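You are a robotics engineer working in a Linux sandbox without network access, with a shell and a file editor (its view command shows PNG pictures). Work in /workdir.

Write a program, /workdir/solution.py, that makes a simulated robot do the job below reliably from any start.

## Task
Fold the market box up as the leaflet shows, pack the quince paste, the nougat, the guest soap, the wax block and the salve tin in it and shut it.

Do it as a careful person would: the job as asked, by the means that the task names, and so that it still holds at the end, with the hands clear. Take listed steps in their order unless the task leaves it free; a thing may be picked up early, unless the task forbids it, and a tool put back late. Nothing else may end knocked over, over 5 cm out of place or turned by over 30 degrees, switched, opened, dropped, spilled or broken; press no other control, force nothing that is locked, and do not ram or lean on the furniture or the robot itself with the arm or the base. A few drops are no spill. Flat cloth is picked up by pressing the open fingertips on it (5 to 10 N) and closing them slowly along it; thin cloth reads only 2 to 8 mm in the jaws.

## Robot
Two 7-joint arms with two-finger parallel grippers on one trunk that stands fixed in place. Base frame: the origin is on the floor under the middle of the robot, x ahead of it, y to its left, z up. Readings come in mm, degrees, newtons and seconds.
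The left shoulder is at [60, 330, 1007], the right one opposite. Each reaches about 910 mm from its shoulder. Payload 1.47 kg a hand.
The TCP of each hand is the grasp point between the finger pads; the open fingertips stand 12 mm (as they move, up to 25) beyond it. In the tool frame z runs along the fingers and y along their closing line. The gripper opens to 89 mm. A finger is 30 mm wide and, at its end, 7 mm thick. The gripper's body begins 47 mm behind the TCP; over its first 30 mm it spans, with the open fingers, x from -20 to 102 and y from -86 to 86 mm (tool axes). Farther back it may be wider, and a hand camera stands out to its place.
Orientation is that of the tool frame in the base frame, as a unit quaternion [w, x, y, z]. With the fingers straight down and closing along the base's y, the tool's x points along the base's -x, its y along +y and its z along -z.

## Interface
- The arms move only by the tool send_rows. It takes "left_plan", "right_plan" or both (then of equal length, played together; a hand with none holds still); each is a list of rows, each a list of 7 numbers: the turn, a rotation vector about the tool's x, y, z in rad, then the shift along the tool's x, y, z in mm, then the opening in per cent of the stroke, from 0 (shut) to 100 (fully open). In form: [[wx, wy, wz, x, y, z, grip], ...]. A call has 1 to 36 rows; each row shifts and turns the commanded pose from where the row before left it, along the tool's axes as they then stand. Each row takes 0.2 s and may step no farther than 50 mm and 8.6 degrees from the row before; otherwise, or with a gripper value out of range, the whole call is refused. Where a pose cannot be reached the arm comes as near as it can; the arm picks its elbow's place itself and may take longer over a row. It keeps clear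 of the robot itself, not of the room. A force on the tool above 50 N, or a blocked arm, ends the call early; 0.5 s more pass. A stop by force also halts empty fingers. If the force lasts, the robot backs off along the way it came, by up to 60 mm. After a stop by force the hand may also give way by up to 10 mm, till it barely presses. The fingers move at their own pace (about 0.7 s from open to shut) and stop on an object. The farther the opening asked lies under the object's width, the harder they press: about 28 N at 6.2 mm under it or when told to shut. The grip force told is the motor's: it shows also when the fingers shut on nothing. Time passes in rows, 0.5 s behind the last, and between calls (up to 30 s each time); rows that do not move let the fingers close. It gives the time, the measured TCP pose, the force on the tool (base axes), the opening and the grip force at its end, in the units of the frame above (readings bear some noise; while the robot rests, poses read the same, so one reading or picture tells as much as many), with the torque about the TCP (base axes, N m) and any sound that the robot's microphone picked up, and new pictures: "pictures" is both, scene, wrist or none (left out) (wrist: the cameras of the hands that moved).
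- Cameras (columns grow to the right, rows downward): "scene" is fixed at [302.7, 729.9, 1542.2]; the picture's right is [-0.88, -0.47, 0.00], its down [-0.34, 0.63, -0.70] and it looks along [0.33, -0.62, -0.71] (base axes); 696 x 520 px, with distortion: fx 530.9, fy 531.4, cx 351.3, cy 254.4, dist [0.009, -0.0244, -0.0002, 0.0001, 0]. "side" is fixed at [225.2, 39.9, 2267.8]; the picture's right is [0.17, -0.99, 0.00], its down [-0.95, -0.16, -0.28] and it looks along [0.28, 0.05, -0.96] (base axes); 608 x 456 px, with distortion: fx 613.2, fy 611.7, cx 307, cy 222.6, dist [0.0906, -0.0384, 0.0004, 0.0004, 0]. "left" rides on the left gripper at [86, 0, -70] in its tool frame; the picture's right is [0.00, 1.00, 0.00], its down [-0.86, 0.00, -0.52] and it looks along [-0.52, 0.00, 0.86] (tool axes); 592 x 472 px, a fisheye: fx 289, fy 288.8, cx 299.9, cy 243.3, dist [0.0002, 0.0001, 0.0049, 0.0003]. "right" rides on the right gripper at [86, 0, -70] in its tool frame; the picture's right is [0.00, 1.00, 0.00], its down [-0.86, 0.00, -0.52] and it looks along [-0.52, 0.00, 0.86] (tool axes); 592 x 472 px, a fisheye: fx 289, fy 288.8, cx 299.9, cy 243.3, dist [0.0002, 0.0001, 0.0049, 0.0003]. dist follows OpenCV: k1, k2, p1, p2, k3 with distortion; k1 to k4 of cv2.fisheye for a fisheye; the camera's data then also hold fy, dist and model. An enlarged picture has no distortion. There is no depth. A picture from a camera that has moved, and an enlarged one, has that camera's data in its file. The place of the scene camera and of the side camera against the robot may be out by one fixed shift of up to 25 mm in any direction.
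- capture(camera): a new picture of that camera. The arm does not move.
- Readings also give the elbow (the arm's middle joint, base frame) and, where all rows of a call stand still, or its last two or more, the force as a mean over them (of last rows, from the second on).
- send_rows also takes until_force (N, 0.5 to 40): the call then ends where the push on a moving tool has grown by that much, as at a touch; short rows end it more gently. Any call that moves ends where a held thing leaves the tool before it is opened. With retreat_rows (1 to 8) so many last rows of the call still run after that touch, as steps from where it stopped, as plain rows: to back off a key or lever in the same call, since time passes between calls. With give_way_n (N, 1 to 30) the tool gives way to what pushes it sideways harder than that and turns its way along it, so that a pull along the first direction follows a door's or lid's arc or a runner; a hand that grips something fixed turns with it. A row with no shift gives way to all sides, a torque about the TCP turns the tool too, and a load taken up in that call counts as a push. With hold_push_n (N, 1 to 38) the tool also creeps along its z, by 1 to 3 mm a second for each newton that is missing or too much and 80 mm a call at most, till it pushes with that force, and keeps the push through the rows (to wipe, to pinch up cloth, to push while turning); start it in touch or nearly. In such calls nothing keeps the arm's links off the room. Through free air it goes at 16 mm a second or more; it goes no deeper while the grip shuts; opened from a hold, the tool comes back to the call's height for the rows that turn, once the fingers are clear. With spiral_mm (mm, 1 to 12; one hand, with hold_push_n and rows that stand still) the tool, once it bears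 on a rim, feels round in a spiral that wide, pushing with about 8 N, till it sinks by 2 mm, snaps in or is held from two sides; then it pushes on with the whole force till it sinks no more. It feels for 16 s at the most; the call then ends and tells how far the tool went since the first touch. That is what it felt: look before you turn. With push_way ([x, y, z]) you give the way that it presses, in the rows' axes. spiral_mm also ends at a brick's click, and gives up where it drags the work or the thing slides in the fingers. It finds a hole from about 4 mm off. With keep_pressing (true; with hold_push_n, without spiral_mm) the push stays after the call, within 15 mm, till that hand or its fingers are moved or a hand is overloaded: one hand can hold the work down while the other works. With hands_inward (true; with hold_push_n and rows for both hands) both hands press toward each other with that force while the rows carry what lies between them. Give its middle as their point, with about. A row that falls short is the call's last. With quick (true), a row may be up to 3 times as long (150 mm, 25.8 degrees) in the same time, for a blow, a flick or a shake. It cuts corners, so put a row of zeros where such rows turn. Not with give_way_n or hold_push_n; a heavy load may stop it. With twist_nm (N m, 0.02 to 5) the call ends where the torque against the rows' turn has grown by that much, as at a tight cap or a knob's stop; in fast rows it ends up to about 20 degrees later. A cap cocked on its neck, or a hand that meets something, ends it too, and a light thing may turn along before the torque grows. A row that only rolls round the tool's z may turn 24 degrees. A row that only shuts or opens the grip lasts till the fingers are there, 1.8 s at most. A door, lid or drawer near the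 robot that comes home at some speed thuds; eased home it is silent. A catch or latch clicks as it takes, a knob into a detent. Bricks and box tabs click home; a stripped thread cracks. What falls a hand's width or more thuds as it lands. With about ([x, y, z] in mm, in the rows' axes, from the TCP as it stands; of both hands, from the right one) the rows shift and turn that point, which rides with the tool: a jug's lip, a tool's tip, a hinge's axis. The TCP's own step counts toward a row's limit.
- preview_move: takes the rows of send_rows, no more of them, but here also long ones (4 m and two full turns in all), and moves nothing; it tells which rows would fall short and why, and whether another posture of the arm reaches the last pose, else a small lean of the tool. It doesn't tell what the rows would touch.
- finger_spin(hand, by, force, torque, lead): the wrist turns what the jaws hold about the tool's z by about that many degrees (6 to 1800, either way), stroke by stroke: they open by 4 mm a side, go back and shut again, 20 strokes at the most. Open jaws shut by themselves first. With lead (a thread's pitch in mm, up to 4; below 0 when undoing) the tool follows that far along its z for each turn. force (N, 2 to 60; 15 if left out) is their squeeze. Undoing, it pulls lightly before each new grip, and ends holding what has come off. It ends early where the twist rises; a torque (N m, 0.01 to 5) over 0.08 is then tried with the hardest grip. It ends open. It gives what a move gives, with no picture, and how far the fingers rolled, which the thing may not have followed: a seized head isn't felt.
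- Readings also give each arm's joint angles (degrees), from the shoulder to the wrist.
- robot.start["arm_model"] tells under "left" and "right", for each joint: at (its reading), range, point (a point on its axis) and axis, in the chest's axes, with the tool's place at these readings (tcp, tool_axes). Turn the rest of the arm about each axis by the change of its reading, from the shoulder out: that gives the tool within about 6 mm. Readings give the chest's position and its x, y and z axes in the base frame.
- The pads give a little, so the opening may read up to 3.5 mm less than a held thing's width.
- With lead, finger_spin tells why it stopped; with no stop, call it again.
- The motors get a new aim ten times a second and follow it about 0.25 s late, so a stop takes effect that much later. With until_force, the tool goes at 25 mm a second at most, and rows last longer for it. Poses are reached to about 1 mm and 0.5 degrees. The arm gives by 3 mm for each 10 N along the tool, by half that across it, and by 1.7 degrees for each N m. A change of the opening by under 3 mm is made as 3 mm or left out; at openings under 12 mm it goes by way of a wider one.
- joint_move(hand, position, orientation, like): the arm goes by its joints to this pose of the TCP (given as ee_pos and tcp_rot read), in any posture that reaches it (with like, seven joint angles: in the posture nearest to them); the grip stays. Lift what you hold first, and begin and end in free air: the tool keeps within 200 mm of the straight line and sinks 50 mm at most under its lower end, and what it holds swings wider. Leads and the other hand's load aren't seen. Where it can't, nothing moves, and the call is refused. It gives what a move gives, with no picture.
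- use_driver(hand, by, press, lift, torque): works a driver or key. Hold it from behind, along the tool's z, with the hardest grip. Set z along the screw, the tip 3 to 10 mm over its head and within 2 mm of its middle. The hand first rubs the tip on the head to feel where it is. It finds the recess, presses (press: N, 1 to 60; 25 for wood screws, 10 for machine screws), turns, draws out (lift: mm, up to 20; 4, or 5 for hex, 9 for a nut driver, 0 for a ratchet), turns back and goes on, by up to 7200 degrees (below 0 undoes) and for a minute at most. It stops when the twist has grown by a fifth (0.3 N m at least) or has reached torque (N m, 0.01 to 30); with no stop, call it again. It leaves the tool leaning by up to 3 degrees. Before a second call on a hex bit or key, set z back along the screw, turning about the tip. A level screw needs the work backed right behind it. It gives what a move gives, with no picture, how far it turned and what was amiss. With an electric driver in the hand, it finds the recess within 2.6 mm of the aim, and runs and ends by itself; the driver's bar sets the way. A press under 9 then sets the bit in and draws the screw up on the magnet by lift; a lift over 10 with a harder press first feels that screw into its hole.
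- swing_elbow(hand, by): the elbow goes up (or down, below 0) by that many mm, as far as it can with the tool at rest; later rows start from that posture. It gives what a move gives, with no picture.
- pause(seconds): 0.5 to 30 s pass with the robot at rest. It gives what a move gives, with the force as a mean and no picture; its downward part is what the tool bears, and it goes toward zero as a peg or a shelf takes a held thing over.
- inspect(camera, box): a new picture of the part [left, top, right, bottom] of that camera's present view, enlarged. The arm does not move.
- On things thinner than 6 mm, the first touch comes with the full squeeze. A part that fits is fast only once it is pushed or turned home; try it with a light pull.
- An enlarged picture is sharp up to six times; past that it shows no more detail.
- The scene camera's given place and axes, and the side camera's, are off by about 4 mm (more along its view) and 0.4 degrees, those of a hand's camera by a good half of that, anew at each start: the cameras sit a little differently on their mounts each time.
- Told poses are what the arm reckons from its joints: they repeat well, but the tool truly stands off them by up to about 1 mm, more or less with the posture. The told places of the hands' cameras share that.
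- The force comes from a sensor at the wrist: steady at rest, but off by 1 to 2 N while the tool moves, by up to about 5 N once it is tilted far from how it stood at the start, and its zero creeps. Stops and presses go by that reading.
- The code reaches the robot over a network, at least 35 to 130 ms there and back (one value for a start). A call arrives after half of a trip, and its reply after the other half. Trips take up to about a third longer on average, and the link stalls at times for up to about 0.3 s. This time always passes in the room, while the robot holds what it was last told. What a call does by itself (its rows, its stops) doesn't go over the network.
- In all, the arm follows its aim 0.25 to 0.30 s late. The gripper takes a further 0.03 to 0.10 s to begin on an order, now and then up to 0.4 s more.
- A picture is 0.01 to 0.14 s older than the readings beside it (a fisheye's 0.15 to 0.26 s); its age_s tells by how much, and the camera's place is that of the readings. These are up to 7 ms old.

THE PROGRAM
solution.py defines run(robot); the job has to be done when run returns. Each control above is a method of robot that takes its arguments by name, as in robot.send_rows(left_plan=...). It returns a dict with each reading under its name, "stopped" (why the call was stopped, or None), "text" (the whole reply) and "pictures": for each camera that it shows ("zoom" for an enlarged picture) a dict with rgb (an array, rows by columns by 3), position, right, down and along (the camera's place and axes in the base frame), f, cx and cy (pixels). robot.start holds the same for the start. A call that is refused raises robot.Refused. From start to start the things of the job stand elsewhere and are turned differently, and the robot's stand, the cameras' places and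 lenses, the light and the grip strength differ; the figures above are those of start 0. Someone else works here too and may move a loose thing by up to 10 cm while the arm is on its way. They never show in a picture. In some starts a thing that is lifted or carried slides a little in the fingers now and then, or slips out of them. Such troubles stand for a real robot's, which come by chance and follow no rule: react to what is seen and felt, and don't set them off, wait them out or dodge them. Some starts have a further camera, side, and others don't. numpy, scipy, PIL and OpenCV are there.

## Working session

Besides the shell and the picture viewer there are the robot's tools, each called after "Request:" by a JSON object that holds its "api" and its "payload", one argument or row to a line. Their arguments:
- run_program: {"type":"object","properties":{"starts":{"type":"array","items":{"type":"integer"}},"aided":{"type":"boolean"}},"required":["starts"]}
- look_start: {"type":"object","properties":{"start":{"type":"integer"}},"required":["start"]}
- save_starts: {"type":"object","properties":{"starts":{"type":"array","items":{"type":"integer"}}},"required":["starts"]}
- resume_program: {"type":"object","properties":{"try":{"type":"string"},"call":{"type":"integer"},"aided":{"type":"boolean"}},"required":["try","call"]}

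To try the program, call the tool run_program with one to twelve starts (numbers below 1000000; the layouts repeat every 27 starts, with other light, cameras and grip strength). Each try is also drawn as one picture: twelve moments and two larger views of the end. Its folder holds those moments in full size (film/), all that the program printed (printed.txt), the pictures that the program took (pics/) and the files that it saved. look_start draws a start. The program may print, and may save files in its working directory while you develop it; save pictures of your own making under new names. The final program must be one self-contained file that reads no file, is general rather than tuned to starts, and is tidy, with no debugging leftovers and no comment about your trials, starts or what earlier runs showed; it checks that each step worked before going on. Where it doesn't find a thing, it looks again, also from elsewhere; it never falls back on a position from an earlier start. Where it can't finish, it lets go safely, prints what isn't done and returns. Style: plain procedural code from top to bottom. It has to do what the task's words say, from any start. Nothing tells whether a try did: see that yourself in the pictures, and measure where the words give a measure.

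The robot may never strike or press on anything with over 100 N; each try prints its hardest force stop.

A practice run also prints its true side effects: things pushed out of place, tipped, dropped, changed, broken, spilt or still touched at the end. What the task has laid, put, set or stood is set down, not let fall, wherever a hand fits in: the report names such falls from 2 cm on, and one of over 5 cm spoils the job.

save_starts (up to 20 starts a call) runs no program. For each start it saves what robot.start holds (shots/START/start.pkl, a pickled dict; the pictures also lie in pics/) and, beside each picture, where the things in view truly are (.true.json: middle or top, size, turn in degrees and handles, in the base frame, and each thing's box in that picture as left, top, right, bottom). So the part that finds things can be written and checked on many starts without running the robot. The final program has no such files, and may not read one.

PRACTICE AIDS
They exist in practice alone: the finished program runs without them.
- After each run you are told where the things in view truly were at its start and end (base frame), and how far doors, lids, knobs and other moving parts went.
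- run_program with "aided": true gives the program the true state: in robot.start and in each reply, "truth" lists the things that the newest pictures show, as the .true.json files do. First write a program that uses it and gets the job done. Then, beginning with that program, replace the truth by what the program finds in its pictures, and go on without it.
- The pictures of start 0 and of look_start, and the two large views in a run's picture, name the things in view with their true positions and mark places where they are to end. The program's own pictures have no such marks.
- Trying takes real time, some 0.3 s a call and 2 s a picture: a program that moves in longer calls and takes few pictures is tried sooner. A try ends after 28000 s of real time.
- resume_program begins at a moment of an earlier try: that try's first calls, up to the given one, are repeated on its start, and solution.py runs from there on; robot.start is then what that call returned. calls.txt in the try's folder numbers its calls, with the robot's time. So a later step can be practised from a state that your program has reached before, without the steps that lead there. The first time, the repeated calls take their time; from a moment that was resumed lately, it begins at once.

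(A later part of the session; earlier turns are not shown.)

View /workdir/view/m_scene.png

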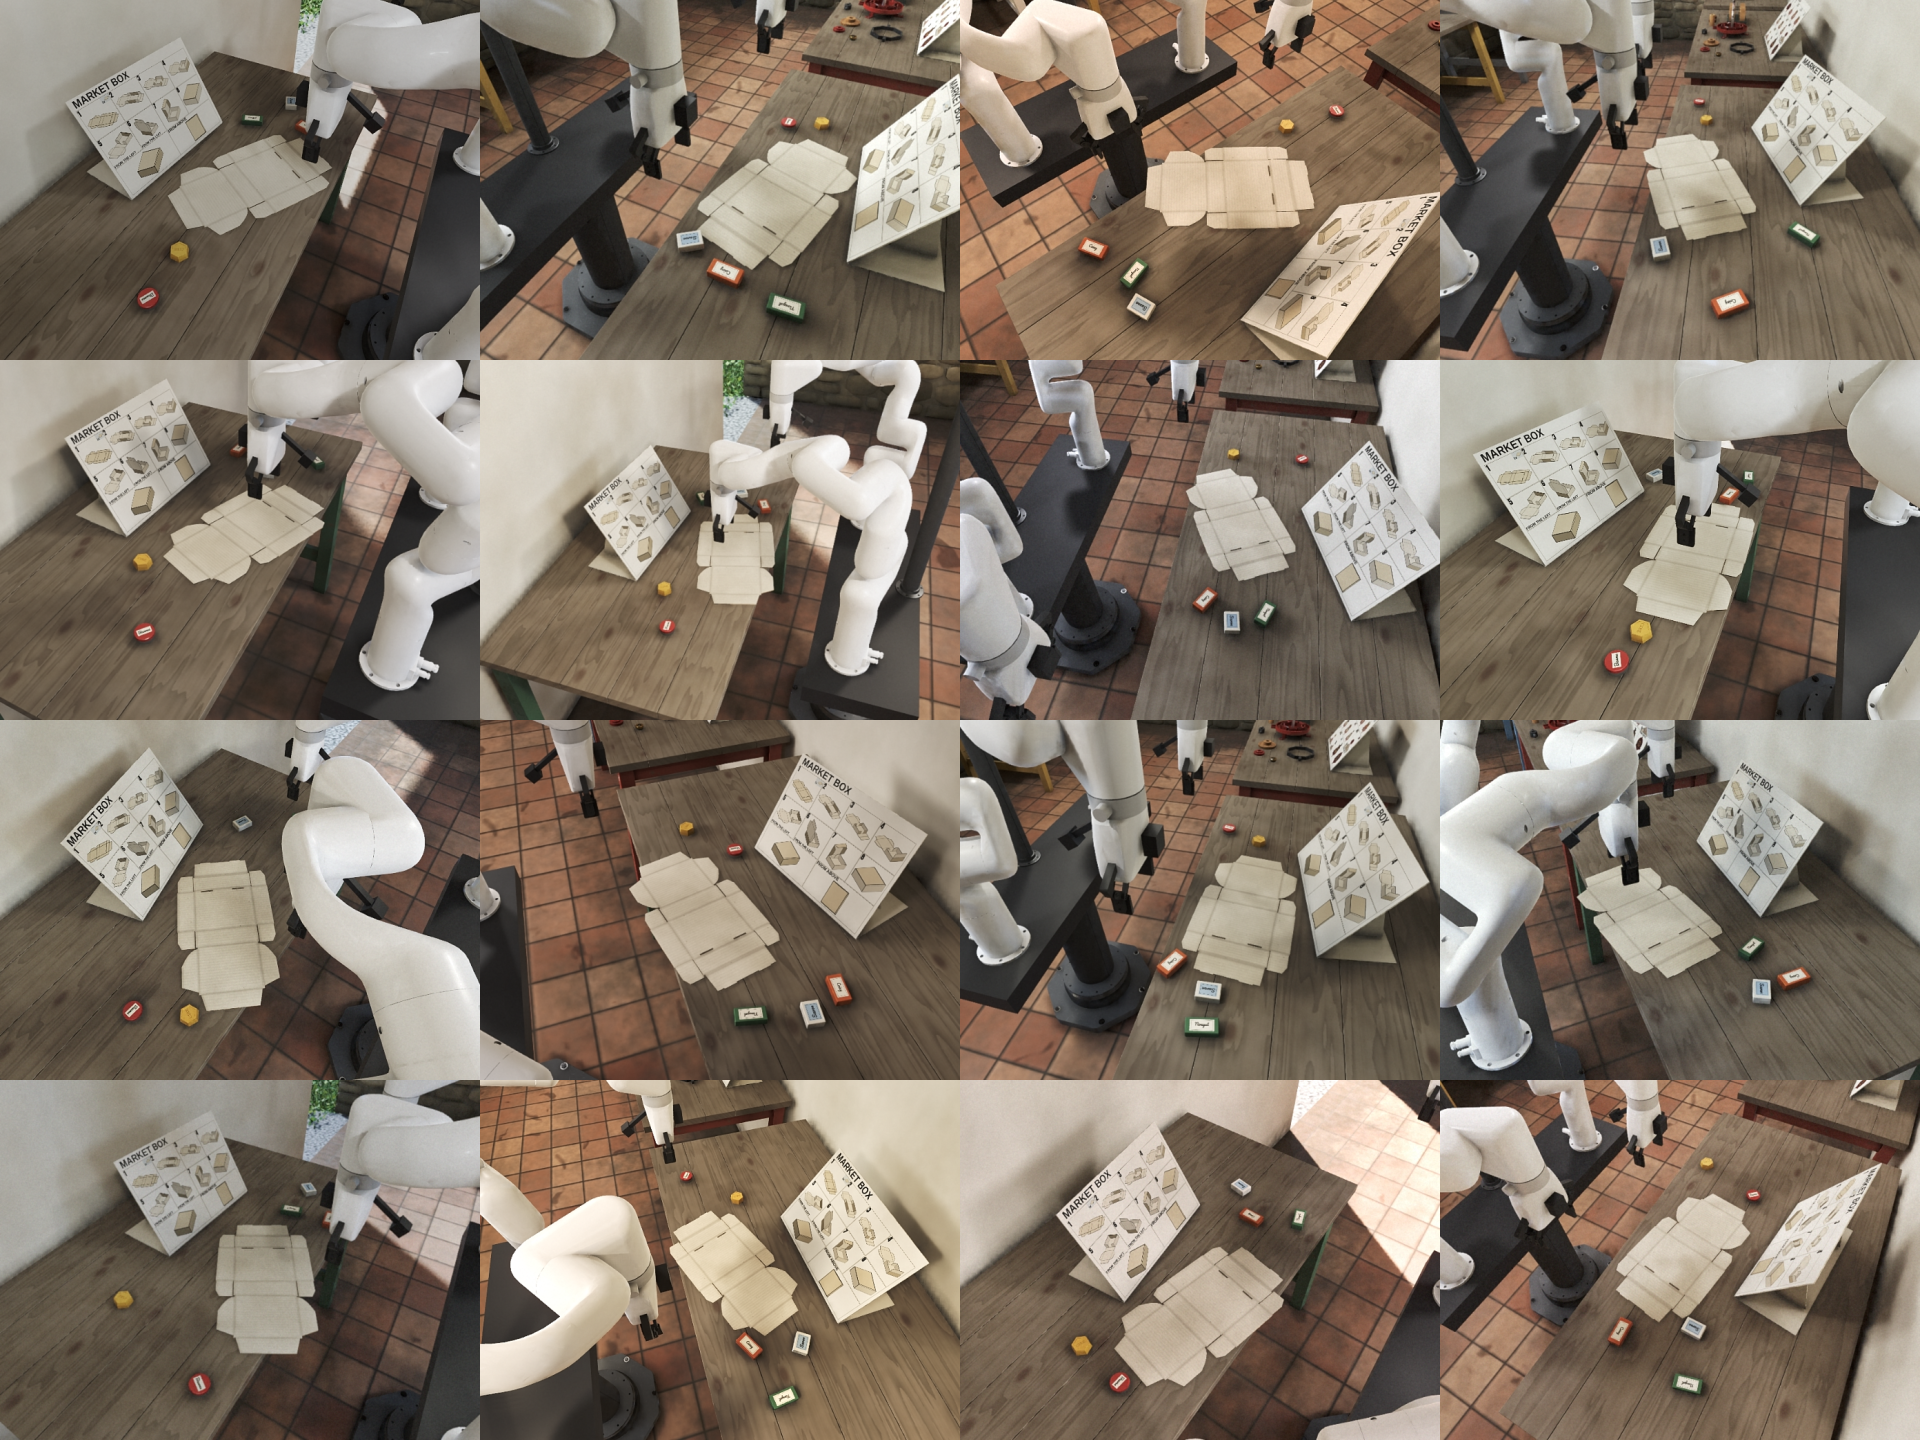

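```bash
cd /workdir; cat > tools/list_starts.py <<'E'
import json,glob,pickle,numpy as np
names=set()
for s in range(13,40):
    st=pickle.load(open(f'shots/{s}/start.pkl','rb'))
    T={}
    for f in glob.glob(f'shots/{s}/pics/*.true.json'):
        for t in json.load(open(f))['things']: T[t['name']]=t
    b=T['market box']
    names|=set(T)
    print(s,len(st['pictures']),'box',b['centre'],b['yaw'],[(n[:4],t['centre'][:2]) for n,t in T.items() if not n.startswith('market')], T.get('box leaflet',{}).get('yaw'), st['arm_model']['left']['point'][0])
print(names)
E
python3 tools/list_starts.py
cat > solution.py <<'E'
import numpy as np
from PIL import Image
def run(robot):
    r=robot.inspect(camera='side', box=[250,20,450,185])
    r=robot.inspect(camera='scene', box=[90,50,320,285])
    for i,b in enumerate([[255,45,350,125],[345,55,440,135],[250,95,345,175],[335,100,430,180]]):
        r=robot.inspect(camera='side', box=b)
    r=robot.inspect(camera='left', box=[90,130,400,370])
    print(r['text'])
    print({k:v for k,v in r['pictures']['zoom'].items() if k!='rgb'})
    print([a for a in dir(robot) if not a.startswith('_')])
E
```

```text
13 4 box [608.0, 203.0, 741.0] -160.0 [('quin', [596.0, -115.0]), ('noug', [637.0, -267.0]), ('gues', [739.0, -149.0]), ('wax ', [732.0, 422.0]), ('salv', [575.0, 580.0])] None [60.0, 330.0, 0.0]
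14 4 box [589.0, 50.0, 741.0] -12.0 [('quin', [669.0, -251.0]), ('noug', [545.0, -330.0]), ('gues', [769.0, -348.0]), ('wax ', [784.0, 370.0]), ('salv', [639.0, 387.0])] None [60.0, 330.0, 0.0]
15 4 box [636.0, 13.0, 741.0] -9.0 [('quin', [613.0, -247.0]), ('noug', [833.0, -278.0]), ('gues', [782.0, -146.0]), ('wax ', [539.0, 431.0]), ('salv', [747.0, 363.0])] None [60.0, 330.0, 0.0]
16 4 box [594.0, -73.0, 741.0] -24.0 [('quin', [839.0, -330.0]), ('noug', [530.0, -299.0]), ('gues', [677.0, -277.0]), ('wax ', [535.0, 409.0]), ('salv', [719.0, 276.0])] None [60.0, 330.0, 0.0]
17 4 box [629.0, 45.0, 741.0] -3.0 [('quin', [658.0, -265.0]), ('noug', [710.0, -386.0]), ('gues', [869.0, -343.0]), ('wax ', [700.0, 416.0]), ('salv', [849.0, 282.0])] None [60.0, 330.0, 0.0]
18 4 box [638.0, -48.0, 741.0] 23.0 [('quin', [481.0, -328.0]), ('noug', [750.0, -278.0]), ('gues', [584.0, -288.0]), ('wax ', [494.0, 294.0]), ('salv', [769.0, 340.0])] None [60.0, 330.0, 0.0]
19 4 box [621.0, -9.0, 741.0] 26.0 [('quin', [510.0, -193.0]), ('noug', [686.0, -346.0]), ('gues', [569.0, -293.0]), ('wax ', [625.0, 350.0]), ('salv', [791.0, 230.0])] None [60.0, 330.0, 0.0]
20 4 box [619.0, -78.0, 741.0] 4.0 [('quin', [655.0, -290.0]), ('noug', [726.0, -388.0]), ('gues', [780.0, -294.0]), ('wax ', [674.0, 285.0]), ('salv', [833.0, 276.0])] None [60.0, 330.0, 0.0]
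21 4 box [627.0, -2.0, 741.0] 7.0 [('quin', [481.0, -327.0]), ('noug', [467.0, -208.0]), ('gues', [733.0, -286.0]), ('wax ', [436.0, 228.0]), ('salv', [486.0, 382.0])] None [60.0, 330.0, 0.0]
22 4 box [579.0, -10.0, 741.0] -36.0 [('quin', [622.0, -434.0]), ('noug', [560.0, -324.0]), ('gues', [656.0, -347.0]), ('wax ', [504.0, 235.0]), ('salv', [640.0, 364.0])] None [60.0, 330.0, 0.0]
23 4 box [618.0, 95.0, 741.0] 23.0 [('quin', [576.0, -149.0]), ('noug', [509.0, -261.0]), ('gues', [778.0, -129.0]), ('wax ', [619.0, 484.0]), ('salv', [779.0, 349.0])] None [60.0, 330.0, 0.0]
24 4 box [566.0, -119.0, 741.0] 24.0 [('quin', [455.0, -293.0]), ('noug', [531.0, -404.0]), ('gues', [776.0, -381.0]), ('wax ', [569.0, 231.0]), ('salv', [642.0, 333.0])] None [60.0, 330.0, 0.0]
25 4 box [588.0, 154.0, 741.0] -158.0 [('quin', [433.0, -95.0]), ('noug', [447.0, -215.0]), ('gues', [691.0, -235.0]), ('wax ', [737.0, 335.0]), ('salv', [519.0, 494.0])] None [60.0, 330.0, 0.0]
26 4 box [588.0, -37.0, 741.0] -31.0 [('quin', [570.0, -400.0]), ('noug', [561.0, -321.0]), ('gues', [671.0, -306.0]), ('wax ', [595.0, 292.0]), ('salv', [498.0, 278.0])] None [60.0, 330.0, 0.0]
27 4 box [598.0, 13.0, 741.0] -31.0 [('quin', [572.0, -224.0]), ('noug', [752.0, -178.0]), ('gues', [674.0, -334.0]), ('wax ', [673.0, 368.0]), ('salv', [662.0, 502.0])] None [60.0, 330.0, 0.0]
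28 4 box [585.0, 69.0, 741.0] -15.0 [('quin', [573.0, -157.0]), ('noug', [709.0, -175.0]), ('gues', [467.0, -119.0]), ('wax ', [618.0, 461.0]), ('salv', [523.0, 412.0])] None [60.0, 330.0, 0.0]
29 4 box [583.0, 140.0, 741.0] 143.0 [('quin', [482.0, -309.0]), ('noug', [602.0, -261.0]), ('gues', [681.0, -291.0]), ('wax ', [498.0, 378.0]), ('salv', [556.0, 549.0])] None [60.0, 330.0, 0.0]
30 4 box [601.0, 20.0, 741.0] 21.0 [('quin', [695.0, -334.0]), ('noug', [876.0, -128.0]), ('gues', [528.0, -212.0]), ('wax ', [602.0, 415.0]), ('salv', [563.0, 552.0])] None [60.0, 330.0, 0.0]
31 4 box [500.0, 12.0, 741.0] -22.0 [('quin', [724.0, -295.0]), ('noug', [466.0, -339.0]), ('gues', [578.0, -221.0]), ('wax ', [705.0, 308.0]), ('salv', [568.0, 497.0])] None [60.0, 330.0, 0.0]
32 4 box [501.0, -54.0, 741.0] 16.0 [('quin', [456.0, -297.0]), ('noug', [710.0, -278.0]), ('gues', [573.0, -356.0]), ('wax ', [656.0, 241.0]), ('salv', [584.0, 390.0])] None [60.0, 330.0, 0.0]
33 4 box [656.0, 75.0, 741.0] 27.0 [('quin', [580.0, -202.0]), ('noug', [747.0, -216.0]), ('gues', [660.0, -256.0]), ('wax ', [583.0, 445.0]), ('salv', [841.0, 452.0])] None [60.0, 330.0, 0.0]
34 4 box [547.0, -26.0, 741.0] 3.0 [('quin', [521.0, -247.0]), ('noug', [488.0, -377.0]), ('gues', [788.0, -285.0]), ('wax ', [562.0, 324.0]), ('salv', [573.0, 409.0])] None [60.0, 330.0, 0.0]
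35 4 box [675.0, 152.0, 741.0] 41.0 [('quin', [539.0, -154.0]), ('noug', [671.0, -293.0]), ('gues', [830.0, -161.0]), ('wax ', [555.0, 451.0]), ('salv', [670.0, 522.0])] None [60.0, 330.0, 0.0]
36 4 box [629.0, 61.0, 741.0] 12.0 [('quin', [844.0, -217.0]), ('noug', [632.0, -215.0]), ('gues', [761.0, -254.0]), ('wax ', [677.0, 453.0]), ('salv', [782.0, 305.0])] None [60.0, 330.0, 0.0]
37 4 box [639.0, -112.0, 741.0] -3.0 [('quin', [496.0, -286.0]), ('noug', [603.0, -422.0]), ('gues', [598.0, -340.0]), ('wax ', [639.0, 272.0]), ('salv', [524.0, 319.0])] None [60.0, 330.0, 0.0]
38 4 box [490.0, -111.0, 741.0] 12.0 [('quin', [719.0, -424.0]), ('noug', [677.0, -297.0]), ('gues', [630.0, -427.0]), ('wax ', [499.0, 371.0]), ('salv', [502.0, 265.0])] None [60.0, 330.0, 0.0]
39 4 box [652.0, 74.0, 741.0] 31.0 [('quin', [563.0, -210.0]), ('noug', [693.0, -190.0]), ('gues', [697.0, -341.0]), ('wax ', [899.0, 391.0]), ('salv', [586.0, 478.0])] None [60.0, 330.0, 0.0]
{'market box wall top', 'market box lid flap', 'market box left lid wing', 'market box right back ear', 'market box left front ear', 'market box right lid wing', 'wax block', 'market box lid', 'market box left side', 'market box back wall', 'market box right side', 'salve tin', 'market box right front ear', 'market box front wall', 'market box left back ear', 'market box inside', 'nougat', 'guest soap', 'market box', 'quince paste', 'market box inner wall'}
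```

Request:
{"api": "run_program", "payload": {
  "starts": [0],
  "aided": true
}}

```text
start 0: the program ran to its end; ended at 1 s after 7 calls; force stops 0; side effects: none; picture: runs/003_start0/film.png
truly, at the start (base frame, mm): market box middle [598.0, 13.0, 741.0], turned -31.0 degrees; quince paste middle [572.0, -224.0, 750.0], turned 167.0 degrees; market box inside top [599.0, 14.0, 742.0], turned -31.0 degrees; nougat middle [752.0, -178.0, 750.0], turned -158.0 degrees; guest soap middle [674.0, -334.0, 750.0], turned 112.0 degrees; wax block middle [673.0, 368.0, 750.0], turned 31.0 degrees; salve tin middle [662.0, 502.0, 750.0], turned 63.0 degrees; market box left side middle [503.0, 71.0, 741.0], turned to -0.0 degrees (shut 90.0, open 0.0); market box left back ear middle [553.0, 152.0, 741.0], turned to 0.0 degrees (shut 90.0, open 0.0); market box left front ear middle [452.0, -12.0, 741.0], turned to -0.0 degrees (shut 90.0, open 0.0); market box left lid wing middle [611.0, 229.0, 741.0], turned to 0.0 degrees (shut 90.0, open 0.0); market box back wall middle [648.0, 95.0, 741.0], turned to -0.0 degrees (shut 90.0, open 0.0); market box front wall middle [548.0, -69.0, 741.0], turned to -0.0 degrees (shut 90.0, open 0.0); market box lid middle [696.0, 173.0, 741.0], turned to 0.0 degrees (shut 90.0, open 0.0); market box wall top middle [533.0, -93.0, 741.0], turned to -0.0 degrees (shut 90.0, open 0.0); market box inner wall middle [519.0, -117.0, 741.0], turned to -0.0 degrees (shut 90.0, open 0.0)
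truly, at the end (base frame, mm): market box middle [598.0, 13.0, 741.0], turned -31.0 degrees; quince paste middle [572.0, -224.0, 750.0], turned 167.0 degrees; market box inside top [599.0, 14.0, 742.0], turned -31.0 degrees; nougat middle [752.0, -178.0, 750.0], turned -158.0 degrees; guest soap middle [674.0, -334.0, 750.0], turned 112.0 degrees; wax block middle [673.0, 368.0, 750.0], turned 31.0 degrees; salve tin middle [662.0, 502.0, 750.0], turned 63.0 degrees; market box left side middle [503.0, 71.0, 741.0], turned to -0.0 degrees (shut 90.0, open 0.0); market box left back ear middle [553.0, 152.0, 741.0], turned to 0.0 degrees (shut 90.0, open 0.0); market box left front ear middle [452.0, -12.0, 741.0], turned to -0.0 degrees (shut 90.0, open 0.0); market box left lid wing middle [611.0, 229.0, 741.0], turned to 0.0 degrees (shut 90.0, open 0.0); market box back wall middle [648.0, 95.0, 741.0], turned to -0.0 degrees (shut 90.0, open 0.0); market box front wall middle [548.0, -69.0, 741.0], turned to -0.0 degrees (shut 90.0, open 0.0); market box lid middle [696.0, 173.0, 741.0], turned to 0.0 degrees (shut 90.0, open 0.0); market box wall top middle [533.0, -93.0, 741.0], turned to -0.0 degrees (shut 90.0, open 0.0); market box inner wall middle [519.0, -117.0, 741.0], turned to -0.0 degrees (shut 90.0, open 0.0)
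truly, parts that move: market box left side turns from 90 (shut) to 0 (open) degrees: -0 at the start, -0 to -0 on the way, -0 at the end; market box left back ear turns from 90 (shut) to 0 (open) degrees: 0 at the start, 0 to 0 on the way, 0 at the end; market box left front ear turns from 90 (shut) to 0 (open) degrees: -0 at the start, -0 to -0 on the way, -0 at the end; market box left lid wing turns from 90 (shut) to 0 (open) degrees: 0 at the start, 0 to 0 on the way, 0 at the end; market box back wall turns from 90 (shut) to 0 (open) degrees: -0 at the start, -0 to -0 on the way, -0 at the end; market box front wall turns from 90 (shut) to 0 (open) degrees: -0 at the start, -0 to -0 on the way, -0 at the end; market box lid turns from 90 (shut) to 0 (open) degrees: 0 at the start, 0 to 0 on the way, 0 at the end; market box wall top turns from 90 (shut) to 0 (open) degrees: -0 at the start, -0 to -0 on the way, -0 at the end
1.51 times; it has an f, cx and cy of its own
{'position': array([ 352.1,  151.2, 1103.3]), 'right': array([-0.0018,  1.    , -0.0013]), 'down': array([0.8554, 0.0021, 0.5181]), 'along': array([ 5.181e-01, -3.000e-04, -8.554e-01]), 'f': 436.9, 'cx': 422.6, 'cy': 280.2, 'age_s': 0.209}
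['Refused', 'start']
```

```bash
cd /workdir; ls -R runs; cat runs/003_start0/calls.txt; cat runs/003_start0/printed.txt; python3 -c "
import cv2,glob
for f in sorted(glob.glob('runs/003_start0/pics/*.png')): print(f,cv2.imread(f).shape)"
```

```text
runs:
003_start0

runs/003_start0:
calls.txt
film
film.png
pics
printed.txt
solution.py

runs/003_start0/film:
00_0s.png
01_0s.png
02_0s.png
03_0s.png
04_0s.png
05_0s.png
06_1s.png
07_1s.png
08_1s.png
09_1s.png
10_1s.png
11_1s.png

runs/003_start0/pics:
000_left.json
000_left.png
000_right.json
000_right.png
000_scene.json
000_scene.png
000_side.json
000_side.png
001_zoom.json
001_zoom.png
002_zoom.json
002_zoom.png
003_zoom.json
003_zoom.png
004_zoom.json
004_zoom.png
005_zoom.json
005_zoom.png
006_zoom.json
006_zoom.png
007_zoom.json
007_zoom.png
1 0.1 s inspect
2 0.1 s inspect
3 0.2 s inspect
4 0.3 s inspect
5 0.4 s inspect
6 0.5 s inspect
7 0.5 s inspect
1.51 times; it has an f, cx and cy of its own
{'position': array([ 352.1,  151.2, 1103.3]), 'right': array([-0.0018,  1.    , -0.0013]), 'down': array([0.8554, 0.0021, 0.5181]), 'along': array([ 5.181e-01, -3.000e-04, -8.554e-01]), 'f': 436.9, 'cx': 422.6, 'cy': 280.2, 'age_s': 0.209}
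['Refused', 'start']
runs/003_start0/pics/000_left.png (472, 592, 3)
runs/003_start0/pics/000_right.png (472, 592, 3)
runs/003_start0/pics/000_scene.png (520, 696, 3)
runs/003_start0/pics/000_side.png (456, 608, 3)
runs/003_start0/pics/001_zoom.png (454, 608, 3)
runs/003_start0/pics/002_zoom.png (517, 696, 3)
runs/003_start0/pics/003_zoom.png (454, 608, 3)
runs/003_start0/pics/004_zoom.png (454, 608, 3)
runs/003_start0/pics/005_zoom.png (454, 608, 3)
runs/003_start0/pics/006_zoom.png (454, 608, 3)
runs/003_start0/pics/007_zoom.png (592, 592, 3)
```

```bash
cd /workdir; python3 -c "
import cv2,numpy as np
ims=[cv2.imread(f'runs/003_start0/pics/00{i}_zoom.png') for i in (3,4,5,6)]
m=np.vstack([np.hstack(ims[:2]),np.hstack(ims[2:])])
cv2.imwrite('view/a.png',cv2.resize(m,None,fx=1.5,fy=1.5,interpolation=cv2.INTER_CUBIC))"
```

```text
(no output)
```

View /workdir/view/a.png

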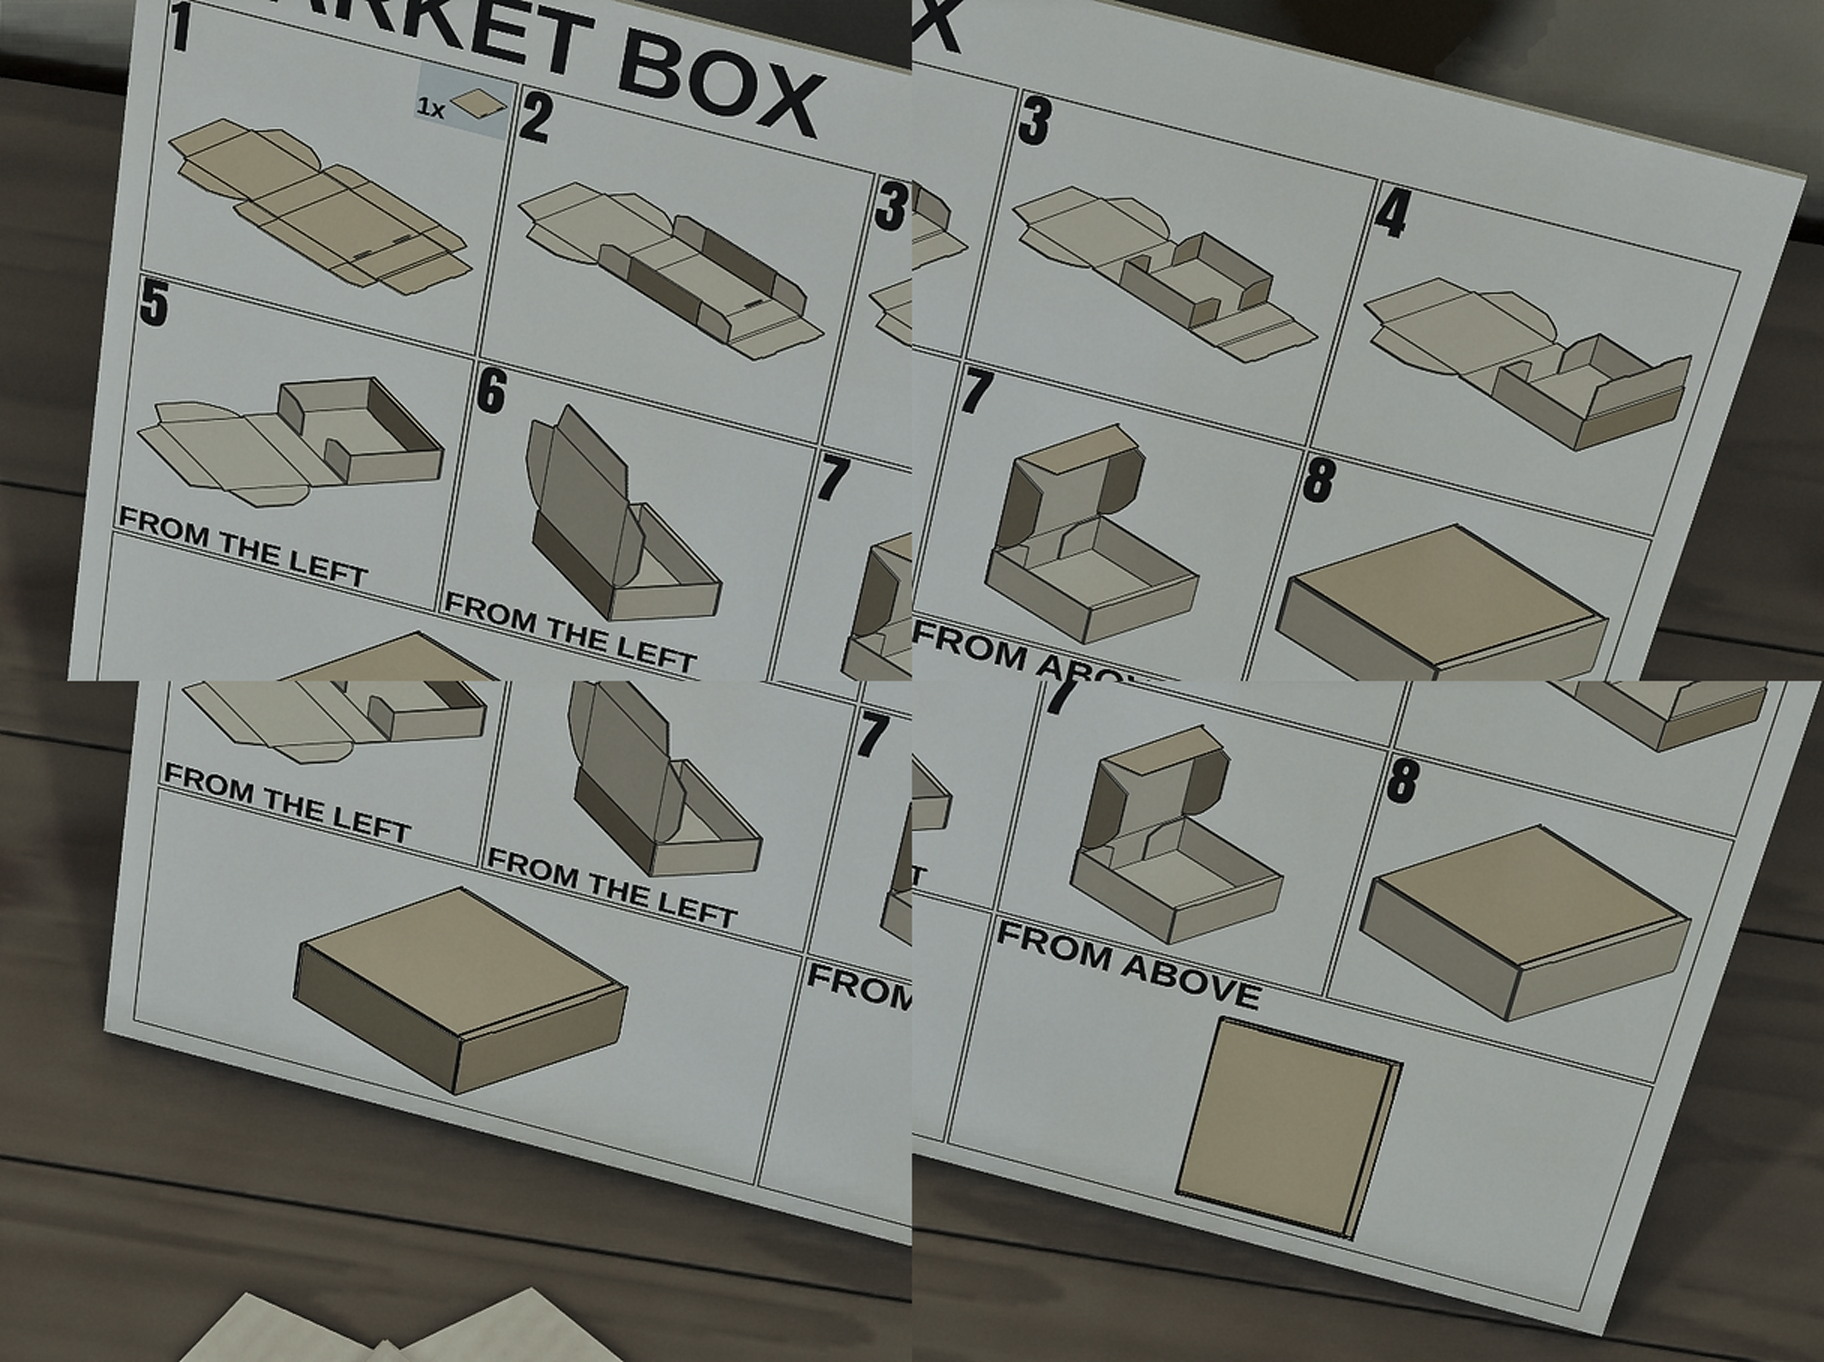

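View /workdir/runs/003_start0/pics/007_zoom.png

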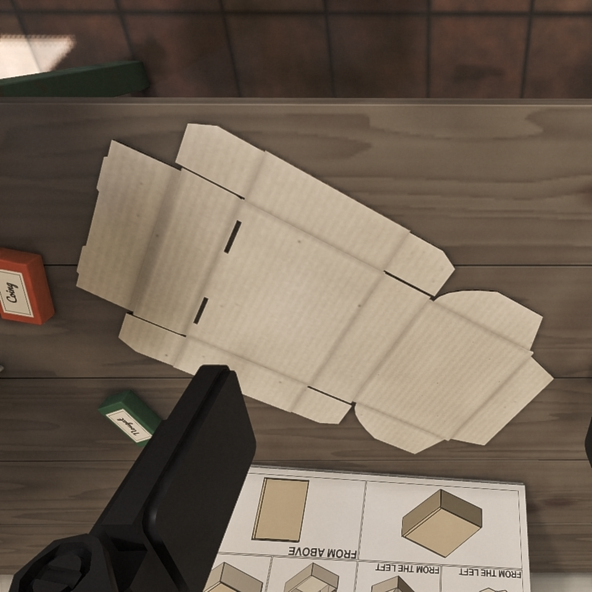

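```bash
cd /workdir; cat > tools/geom_truth.py <<'E'
import json,glob,pickle,numpy as np
from collections import defaultdict
acc=defaultdict(list)
for s in range(40):
    T={}
    for f in glob.glob(f'shots/{s}/pics/*.true.json'):
        for t in json.load(open(f))['things']: T[t['name']]=t
    b=T['market box']; c=np.array(b['centre']); a=np.radians(b['yaw'])
    R=np.array([[np.cos(a),-np.sin(a),0],[np.sin(a),np.cos(a),0],[0,0,1]])
    for n,t in T.items():
        if n.startswith('market box '):
            for k in ('centre','pivot','top'):
                if k in t: acc[n,k].append(R.T@(np.array(t[k])-c))
            if 'axis' in t: acc[n,'axis'].append(R.T@np.array(t['axis']))
            if 'handles' in t: acc[n,'handle'].append(R.T@(np.array(t['handles'][0])-c))
            if 'shut_open' in t: acc[n,'so'].append(np.array(t['shut_open']+[t['now']]))
for k in sorted(acc): print(k,len(acc[k]),np.round(np.mean(acc[k],0),1),np.round(np.std(acc[k],0),1))
E
python3 tools/geom_truth.py
mkdir -p dev; cat > dev/lib0.py <<'E'
import numpy as np, cv2, time, pickle
from scipy.spatial.transform import Rotation as Rot

S={}
def unit(v):
    v=np.asarray(v,float); return v/np.linalg.norm(v)
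def rz(a):
    return Rot.from_euler('z',a,degrees=True).as_matrix()
def rot(ax,a):
    return Rot.from_rotvec(unit(ax)*np.radians(a)).as_matrix()
def pose_of(r,h):
    q=r[h+'_tcp_rot']
    return np.array(r[h+'_ee_pos'],float),Rot.from_quat([q[1],q[2],q[3],q[0]]).as_matrix()
def frame(z,x):
    z=unit(z); x=np.asarray(x,float); x=unit(x-z*(x@z))
    return np.column_stack([x,np.cross(z,x),z])
def init(robot):
    S['robot']=robot; S['r']=robot.start
    S['cmd']={h:pose_of(robot.start,h) for h in ('left','right')}
    S['grip']={h:float(np.clip(robot.start[h+'_finger_gap']/0.888,0,100)) for h in ('left','right')}
def upd(r):
    S['r']={**S['r'],**r}
    return r
def rows_to(p0,R0,g0,p1,R1,g1,step=40,ang=7.5,n=None):
    w=Rot.from_matrix(R0.T@R1).as_rotvec()
    if n is None: n=int(max(1,np.ceil(np.linalg.norm(p1-p0)/step),np.ceil(np.degrees(np.linalg.norm(w))/ang)))
    rows=[];R=R0
    for i in range(n):
        rows.append([*(w/n),*(R.T@(p1-p0)/n),g1]); R=R@Rot.from_rotvec(w/n).as_matrix()
    return [[float(x) for x in r] for r in rows]
def move(h,p=None,R=None,g=None,step=40,ang=7.5,n=None,**kw):
    p0,R0=S['cmd'][h]; g0=S['grip'][h]
    p=p0 if p is None else np.asarray(p,float); R=R0 if R is None else R; g=g0 if g is None else g
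    rows=rows_to(p0,R0,g0,p,R,g,step,ang,n)
    for i in range(0,len(rows),36):
        r=upd(S['robot'].send_rows(**{h+'_plan':rows[i:i+36]},**kw))
        if r['stopped']: break
    S['cmd'][h]=(p,R) if not r['stopped'] else pose_of(r,h); S['grip'][h]=g
    pm,Rm=pose_of(r,h)
    print(h,'t',r['t'],'cmd',np.round(p,1),'err',np.round(pm-p,1),np.round(np.degrees(Rot.from_matrix(Rm@R.T).as_rotvec()),1),'F',r[h+'_force'],'gap',r[h+'_finger_gap'],r['stopped'])
    return r
E
cat dev/lib0.py > solution.py; cat >> solution.py <<'E'
def run(robot):
    init(robot)
    T={t['name']:t for t in robot.start['truth']}
    c=np.array(T['market box']['centre']); B=rz(T['market box']['yaw'])
    # semantics test
    p0,R0=pose_of(robot.start,'left')
    r=robot.send_rows(left_plan=[[0,0,0.14,40,0,0,100]])
    print(r['text'])
    p1,R1=pose_of(r,'left'); print('shift in old axes',R0.T@(p1-p0))
    r=robot.send_rows(left_plan=[[0,0,0,0,0,0,100]]*3)
    p1,R1=pose_of(r,'left'); print('shift in old axes',R0.T@(p1-p0))
    r=robot.send_rows(left_plan=[[0,0,-0.14,0,0,0,100],[0,0,0,-40,0,0,100]])
    p1,R1=pose_of(r,'left'); print('shift in old axes',R0.T@(p1-p0))
    # camera straight down over the blank
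    Rc=frame([0,0,-1],[-1,0,0])@rot([0,1,0],31.2)
    print(Rc)
    for y in (150,50,-100):
        cp=c+B@[0,y,0]+[0,0,330]
        r=move('left',cp-Rc@[86,0,-70],Rc)
        r=robot.capture(camera='left')
        r=robot.inspect(camera='left',box=[170,130,430,350])
    move('left',[400,400,1050],frame([0,0,-1],[-1,0,0]))
    r=robot.inspect(camera='side',box=[230,155,430,340])
    # look at the right gripper with the left camera
    RR=frame([0,0,-1],[-1,0,0])
    move('right',[550,-120,950],RR)
    # left camera looks along -y
    Rl=frame([0,-1,0],[0,0,1])@rot([0,1,0],31.2)
    r=move('left',np.array([550,180,1000])-Rl@[86,0,-70],Rl)
    print(r['text'])
    robot.capture(camera='left')
    robot.inspect(camera='left',box=[200,120,400,340])
    move('right',R=rz(90)@RR)
    for g in (100,50,0):
        move('right',g=g,n=5)
        robot.inspect(camera='left',box=[200,120,400,340])
E
```

```text
('market box back wall', 'axis') 28 [ 1. -0.  0.] [0. 0. 0.]
('market box back wall', 'centre') 28 [-0.  95.9  0. ] [0.5 0.4 0. ]
('market box back wall', 'pivot') 28 [-0.  70.7  0. ] [0.6 0.3 0. ]
('market box back wall', 'so') 28 [90.  0.  0.] [0. 0. 0.]
('market box front wall', 'axis') 22 [-1.  0.  0.] [0. 0. 0.]
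('market box front wall', 'centre') 22 [ -0.1 -96.    0. ] [0.5 0.4 0. ]
('market box front wall', 'pivot') 22 [ -0.2 -70.5   0. ] [0.4 0.4 0. ]
('market box front wall', 'so') 22 [90.  0.  0.] [0. 0. 0.]
('market box inner wall', 'axis') 21 [-1.  0.  0.] [0. 0. 0.]
('market box inner wall', 'centre') 21 [-1.000e-01 -1.517e+02  0.000e+00] [0.6 0.4 0. ]
('market box inner wall', 'handle') 21 [  -0.4 -168.6    0. ] [0.7 0.4 0. ]
('market box inner wall', 'pivot') 21 [  -0.2 -126.8    0. ] [0.5 0.4 0. ]
('market box inner wall', 'so') 21 [90.  0.  0.] [0. 0. 0.]
('market box inside', 'top') 40 [0.1 1.6 1. ] [0.4 0.5 0. ]
('market box left back ear', 'axis') 32 [ 1. -0.  0.] [0. 0. 0.]
('market box left back ear', 'centre') 32 [-111.3   95.5    0. ] [0.6 0.6 0. ]
('market box left back ear', 'handle') 32 [-101.   116.6    0. ] [0.9 0.6 0. ]
('market box left back ear', 'pivot') 32 [-111.9   67.8    0. ] [0.6 0.7 0. ]
('market box left back ear', 'so') 32 [90.  0.  0.] [0. 0. 0.]
('market box left front ear', 'axis') 29 [-1.  0.  0.] [0. 0. 0.]
('market box left front ear', 'centre') 29 [-111.6  -96.9    0. ] [0.5 0.5 0. ]
('market box left front ear', 'handle') 29 [-101.2 -119.5    0. ] [0.6 0.6 0. ]
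('market box left front ear', 'pivot') 29 [-112.3  -67.5    0. ] [0.3 0.5 0. ]
('market box left front ear', 'so') 29 [90.  0.  0.] [0. 0. 0.]
('market box left lid wing', 'axis') 35 [0. 1. 0.] [0. 0. 0.]
('market box left lid wing', 'centre') 35 [-101.5  191.1    0. ] [1.  0.5 0. ]
('market box left lid wing', 'handle') 35 [-117.1  202.9    0. ] [1.1 0.7 0. ]
('market box left lid wing', 'pivot') 35 [-82.  187.9   0. ] [1.  0.5 0. ]
('market box left lid wing', 'so') 35 [90.  0.  0.] [0. 0. 0.]
('market box left side', 'axis') 30 [0. 1. 0.] [0. 0. 0.]
('market box left side', 'centre') 30 [-1.116e+02  1.000e-01  0.000e+00] [0.4 0.7 0. ]
('market box left side', 'pivot') 30 [-86.3   0.1   0. ] [0.4 0.5 0. ]
('market box left side', 'so') 30 [90.  0.  0.] [0. 0. 0.]
('market box lid', 'axis') 35 [ 1. -0.  0.] [0. 0. 0.]
('market box lid', 'centre') 35 [  0.  187.5   0. ] [1.  0.5 0. ]
('market box lid', 'pivot') 35 [ -0.  121.1   0. ] [0.7 0.4 0. ]
('market box lid', 'so') 35 [90.  0.  0.] [0. 0. 0.]
('market box lid flap', 'axis') 29 [1. 0. 0.] [0. 0. 0.]
('market box lid flap', 'centre') 29 [-1.000e-01  2.747e+02  0.000e+00] [1.2 0.5 0. ]
('market box lid flap', 'handle') 29 [ -0.  288.7   0. ] [1.2 0.4 0. ]
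('market box lid flap', 'pivot') 29 [1.000e-01 2.537e+02 0.000e+00] [1.1 0.3 0. ]
('market box lid flap', 'so') 29 [90.  0.  0.] [0. 0. 0.]
('market box right back ear', 'axis') 16 [1. 0. 0.] [0. 0. 0.]
('market box right back ear', 'centre') 16 [111.   95.7   0. ] [0.5 0.6 0. ]
('market box right back ear', 'handle') 16 [106.9 116.6   0. ] [0.4 0.6 0. ]
('market box right back ear', 'pivot') 16 [111.9  67.9   0. ] [0.5 0.4 0. ]
('market box right back ear', 'so') 16 [90.  0.  0.] [0. 0. 0.]
('market box right front ear', 'axis') 8 [-1. -0.  0.] [0. 0. 0.]
('market box right front ear', 'centre') 8 [111.6 -96.7   0. ] [0.4 0.5 0. ]
('market box right front ear', 'handle') 8 [ 107.2 -119.3    0. ] [0.4 0.3 0. ]
('market box right front ear', 'pivot') 8 [112.  -67.4   0. ] [0.2 0.6 0. ]
('market box right front ear', 'so') 8 [90.  0.  0.] [0. 0. 0.]
('market box right lid wing', 'axis') 20 [ 0. -1.  0.] [0. 0. 0.]
('market box right lid wing', 'centre') 20 [101.2 190.8   0. ] [0.8 0.5 0. ]
('market box right lid wing', 'handle') 20 [116.8 203.1   0. ] [0.5 0.5 0. ]
('market box right lid wing', 'pivot') 20 [ 81.9 187.9   0. ] [0.7 0.5 0. ]
('market box right lid wing', 'so') 20 [90.  0.  0.] [0. 0. 0.]
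('market box right side', 'axis') 8 [ 0. -1.  0.] [0. 0. 0.]
('market box right side', 'centre') 8 [1.118e+02 1.000e-01 0.000e+00] [0.4 0.3 0. ]
('market box right side', 'pivot') 8 [86.2  0.2  0. ] [0.2 0.2 0. ]
('market box right side', 'so') 8 [90.  0.  0.] [0. 0. 0.]
('market box wall top', 'axis') 24 [-1.  0.  0.] [0. 0. 0.]
('market box wall top', 'centre') 24 [  -0.2 -124.1    0. ] [0.5 0.4 0. ]
('market box wall top', 'pivot') 24 [-1.000e-01 -1.211e+02  0.000e+00] [0.5 0.4 0. ]
('market box wall top', 'so') 24 [90.  0.  0.] [0. 0. 0.]
```

Request:
{"api": "run_program", "payload": {
  "starts": [0],
  "aided": true
}}

```text
start 0: the program ran to its end; ended at 29 s after 25 calls; force stops 0; side effects: none; picture: runs/004_start0/film.png
truly, at the start (base frame, mm): market box middle [598.0, 13.0, 741.0], turned -31.0 degrees; quince paste middle [572.0, -224.0, 750.0], turned 167.0 degrees; market box inside top [599.0, 14.0, 742.0], turned -31.0 degrees; nougat middle [752.0, -178.0, 750.0], turned -158.0 degrees; guest soap middle [674.0, -334.0, 750.0], turned 112.0 degrees; wax block middle [673.0, 368.0, 750.0], turned 31.0 degrees; salve tin middle [662.0, 502.0, 750.0], turned 63.0 degrees; market box left side middle [503.0, 71.0, 741.0], turned to -0.0 degrees (shut 90.0, open 0.0); market box left back ear middle [553.0, 152.0, 741.0], turned to 0.0 degrees (shut 90.0, open 0.0); market box left front ear middle [452.0, -12.0, 741.0], turned to -0.0 degrees (shut 90.0, open 0.0); market box left lid wing middle [611.0, 229.0, 741.0], turned to 0.0 degrees (shut 90.0, open 0.0); market box back wall middle [648.0, 95.0, 741.0], turned to -0.0 degrees (shut 90.0, open 0.0); market box front wall middle [548.0, -69.0, 741.0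], turned to -0.0 degrees (shut 90.0, open 0.0); market box lid middle [696.0, 173.0, 741.0], turned to 0.0 degrees (shut 90.0, open 0.0); market box wall top middle [533.0, -93.0, 741.0], turned to -0.0 degrees (shut 90.0, open 0.0); market box inner wall middle [519.0, -117.0, 741.0], turned to -0.0 degrees (shut 90.0, open 0.0)
truly, at the end (base frame, mm): market box middle [598.0, 13.0, 741.0], turned -31.0 degrees; quince paste middle [572.0, -224.0, 750.0], turned 167.0 degrees; market box inside top [599.0, 14.0, 742.0], turned -31.0 degrees; nougat middle [752.0, -178.0, 750.0], turned -158.0 degrees; guest soap middle [674.0, -334.0, 750.0], turned 112.0 degrees; wax block middle [673.0, 368.0, 750.0], turned 31.0 degrees; salve tin middle [662.0, 502.0, 750.0], turned 63.0 degrees; market box inner wall middle [519.0, -117.0, 741.0], turned to -0.0 degrees (shut 90.0, open 0.0); market box wall top middle [533.0, -93.0, 741.0], turned to -0.0 degrees (shut 90.0, open 0.0); market box front wall middle [548.0, -69.0, 741.0], turned to -0.0 degrees (shut 90.0, open 0.0); market box left side middle [503.0, 71.0, 741.0], turned to -0.0 degrees (shut 90.0, open 0.0); market box right front ear middle [642.0, -128.0, 741.0], turned to -0.0 degrees (shut 90.0, open 0.0); market box left front ear middle [452.0, -12.0, 741.0], turned to -0.0 degrees (shut 90.0, open 0.0); market box left back ear middle [553.0, 152.0, 741.0], turned to 0.0 degrees (shut 90.0, open 0.0); market box right side middle [693.0, -45.0, 741.0], turned to -0.0 degrees (shut 90.0, open 0.0); market box back wall middle [648.0, 95.0, 741.0], turned to -0.0 degrees (shut 90.0, open 0.0)
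truly, parts that move: market box left side turns from 90 (shut) to 0 (open) degrees: -0 at the start, -0 to -0 on the way, -0 at the end; market box left back ear turns from 90 (shut) to 0 (open) degrees: 0 at the start, 0 to 0 on the way, 0 at the end; market box left front ear turns from 90 (shut) to 0 (open) degrees: -0 at the start, -0 to -0 on the way, -0 at the end; market box left lid wing turns from 90 (shut) to 0 (open) degrees: 0 at the start, 0 to 0 on the way, 0 at the end; market box back wall turns from 90 (shut) to 0 (open) degrees: -0 at the start, -0 to -0 on the way, -0 at the end; market box front wall turns from 90 (shut) to 0 (open) degrees: -0 at the start, -0 to -0 on the way, -0 at the end; market box lid turns from 90 (shut) to 0 (open) degrees: 0 at the start, 0 to 0 on the way, 0 at the end; market box wall top turns from 90 (shut) to 0 (open) degrees: -0 at the start, -0 to -0 on the way, -0 at the end
rque: [-0.01, 0.03, -0.01]
right_finger_gap: 88.8
right_gripper_force: 0.2
right_joint angles: [-26.9, 7.7, -15.2, 99.0, 2.1, 73.5, 137.5]
right_elbow: [134.0, -383.1, 1290.9]
left joints allow a turn about the tool's z of: [20.0, -360.0]
chest position: [-0.2, 0.0, 1007.0]
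chest axes: [[1.0, 0.0, 0.0], [0.0, 1.0, 0.0], [0.0, 0.0, 1.0]]
shift in old axes [ 3.96024394e+01 -1.84766446e-02  1.12091604e+00]
shift in old axes [39.201042    0.07952256  0.52151944]
shift in old axes [-0.6009982  0.3985994 -0.0995976]
[[-0.85536426  0.         -0.51802701]
 [ 0.          1.          0.        ]
 [ 0.51802701  0.         -0.85536426]]
left t 5.1 cmd [712.6 141.6 966.6] err [-91.3   3.9  20.5] [  0.1 -10.3  -0. ] F [1.6, 0.4, 0.6] gap 88.8 None
left t 6.5 cmd [661.1  55.9 966.6] err [-90.4   4.8  11.4] [  0.3 -10.3   0. ] F [1.3, 0.3, 0.6] gap 88.8 None
left t 8.0 cmd [583.8 -72.7 966.6] err [-88.3   4.6  -2. ] [  0.3 -10.3   0. ] F [1.6, 0.4, 0.6] gap 88.8 None
left t 11.5 cmd [ 400.  400. 1050.] err [-101.2    4.6  -35.9] [ -0.2 -10.3   0. ] F [0.0, -0.4, 0.0] gap 88.8 None
right t 15.5 cmd [ 550. -120.  950.] err [ 0.1 -0.2 -0.1] [-0.2 -0.1 -0.2] F [0.0, -0.3, 0.0] gap 88.8 None
left t 19.9 cmd [550.   75.6 962.7] err [-87.    4.3  -8.3] [  0.1 -10.2   0.1] F [2.0, -1.9, -2.8] gap 88.8 None
t: 19.9
left_ee_pos: [463.0, 79.9, 954.4]
left_tcp_rot: [0.582, 0.292, -0.401, 0.645]
left_force: [2.0, -1.9, -2.8]
left_ft_torque: [-0.48, -0.11, -0.24]
left_finger_gap: 88.8
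left_gripper_force: 0.0
left_joint angles: [119.0, -78.1, -115.0, 125.5, 54.3, 65.8, -159.7]
left_elbow: [242.9, 562.1, 1045.8]
right_ee_pos: [549.7, -120.0, 950.0]
right_tcp_rot: [0.001, 0.001, 1.0, 0.0]
right_force: [0.1, -0.2, -0.2]
right_ft_torque: [0.03, 0.0, 0.0]
right_finger_gap: 88.8
right_gripper_force: 0.0
right_joint angles: [-93.6, -40.5, 98.7, 101.4, 41.5, 75.6, 175.5]
right_elbow: [124.0, -137.1, 1225.1]
left joints allow a turn about the tool's z of: [40.0, -340.0]
chest position: [-0.2, 0.0, 1007.0]
chest axes: [[1.0, -0.0001, 0.0], [0.0001, 1.0, 0.0], [0.0, 0.0, 1.0]]
right t 23.1 cmd [ 550. -120.  950.] err [-0.4 -0.1  0.7] [0.  0.2 0.3] F [-0.2, -0.2, -0.2] gap 88.8 None
right t 24.6 cmd [ 550. -120.  950.] err [-0.4  0.   0.8] [0.  0.2 0.2] F [-0.2, -0.2, -0.2] gap 88.8 None
right t 26.7 cmd [ 550. -120.  950.] err [-0.4  0.   0.8] [0.  0.2 0.2] F [-0.2, -0.2, -0.2] gap 44.4 None
right t 28.8 cmd [ 550. -120.  950.] err [-0.4  0.   0.8] [0.  0.2 0.2] F [-0.1, -0.2, -0.2] gap 0.0 None
```

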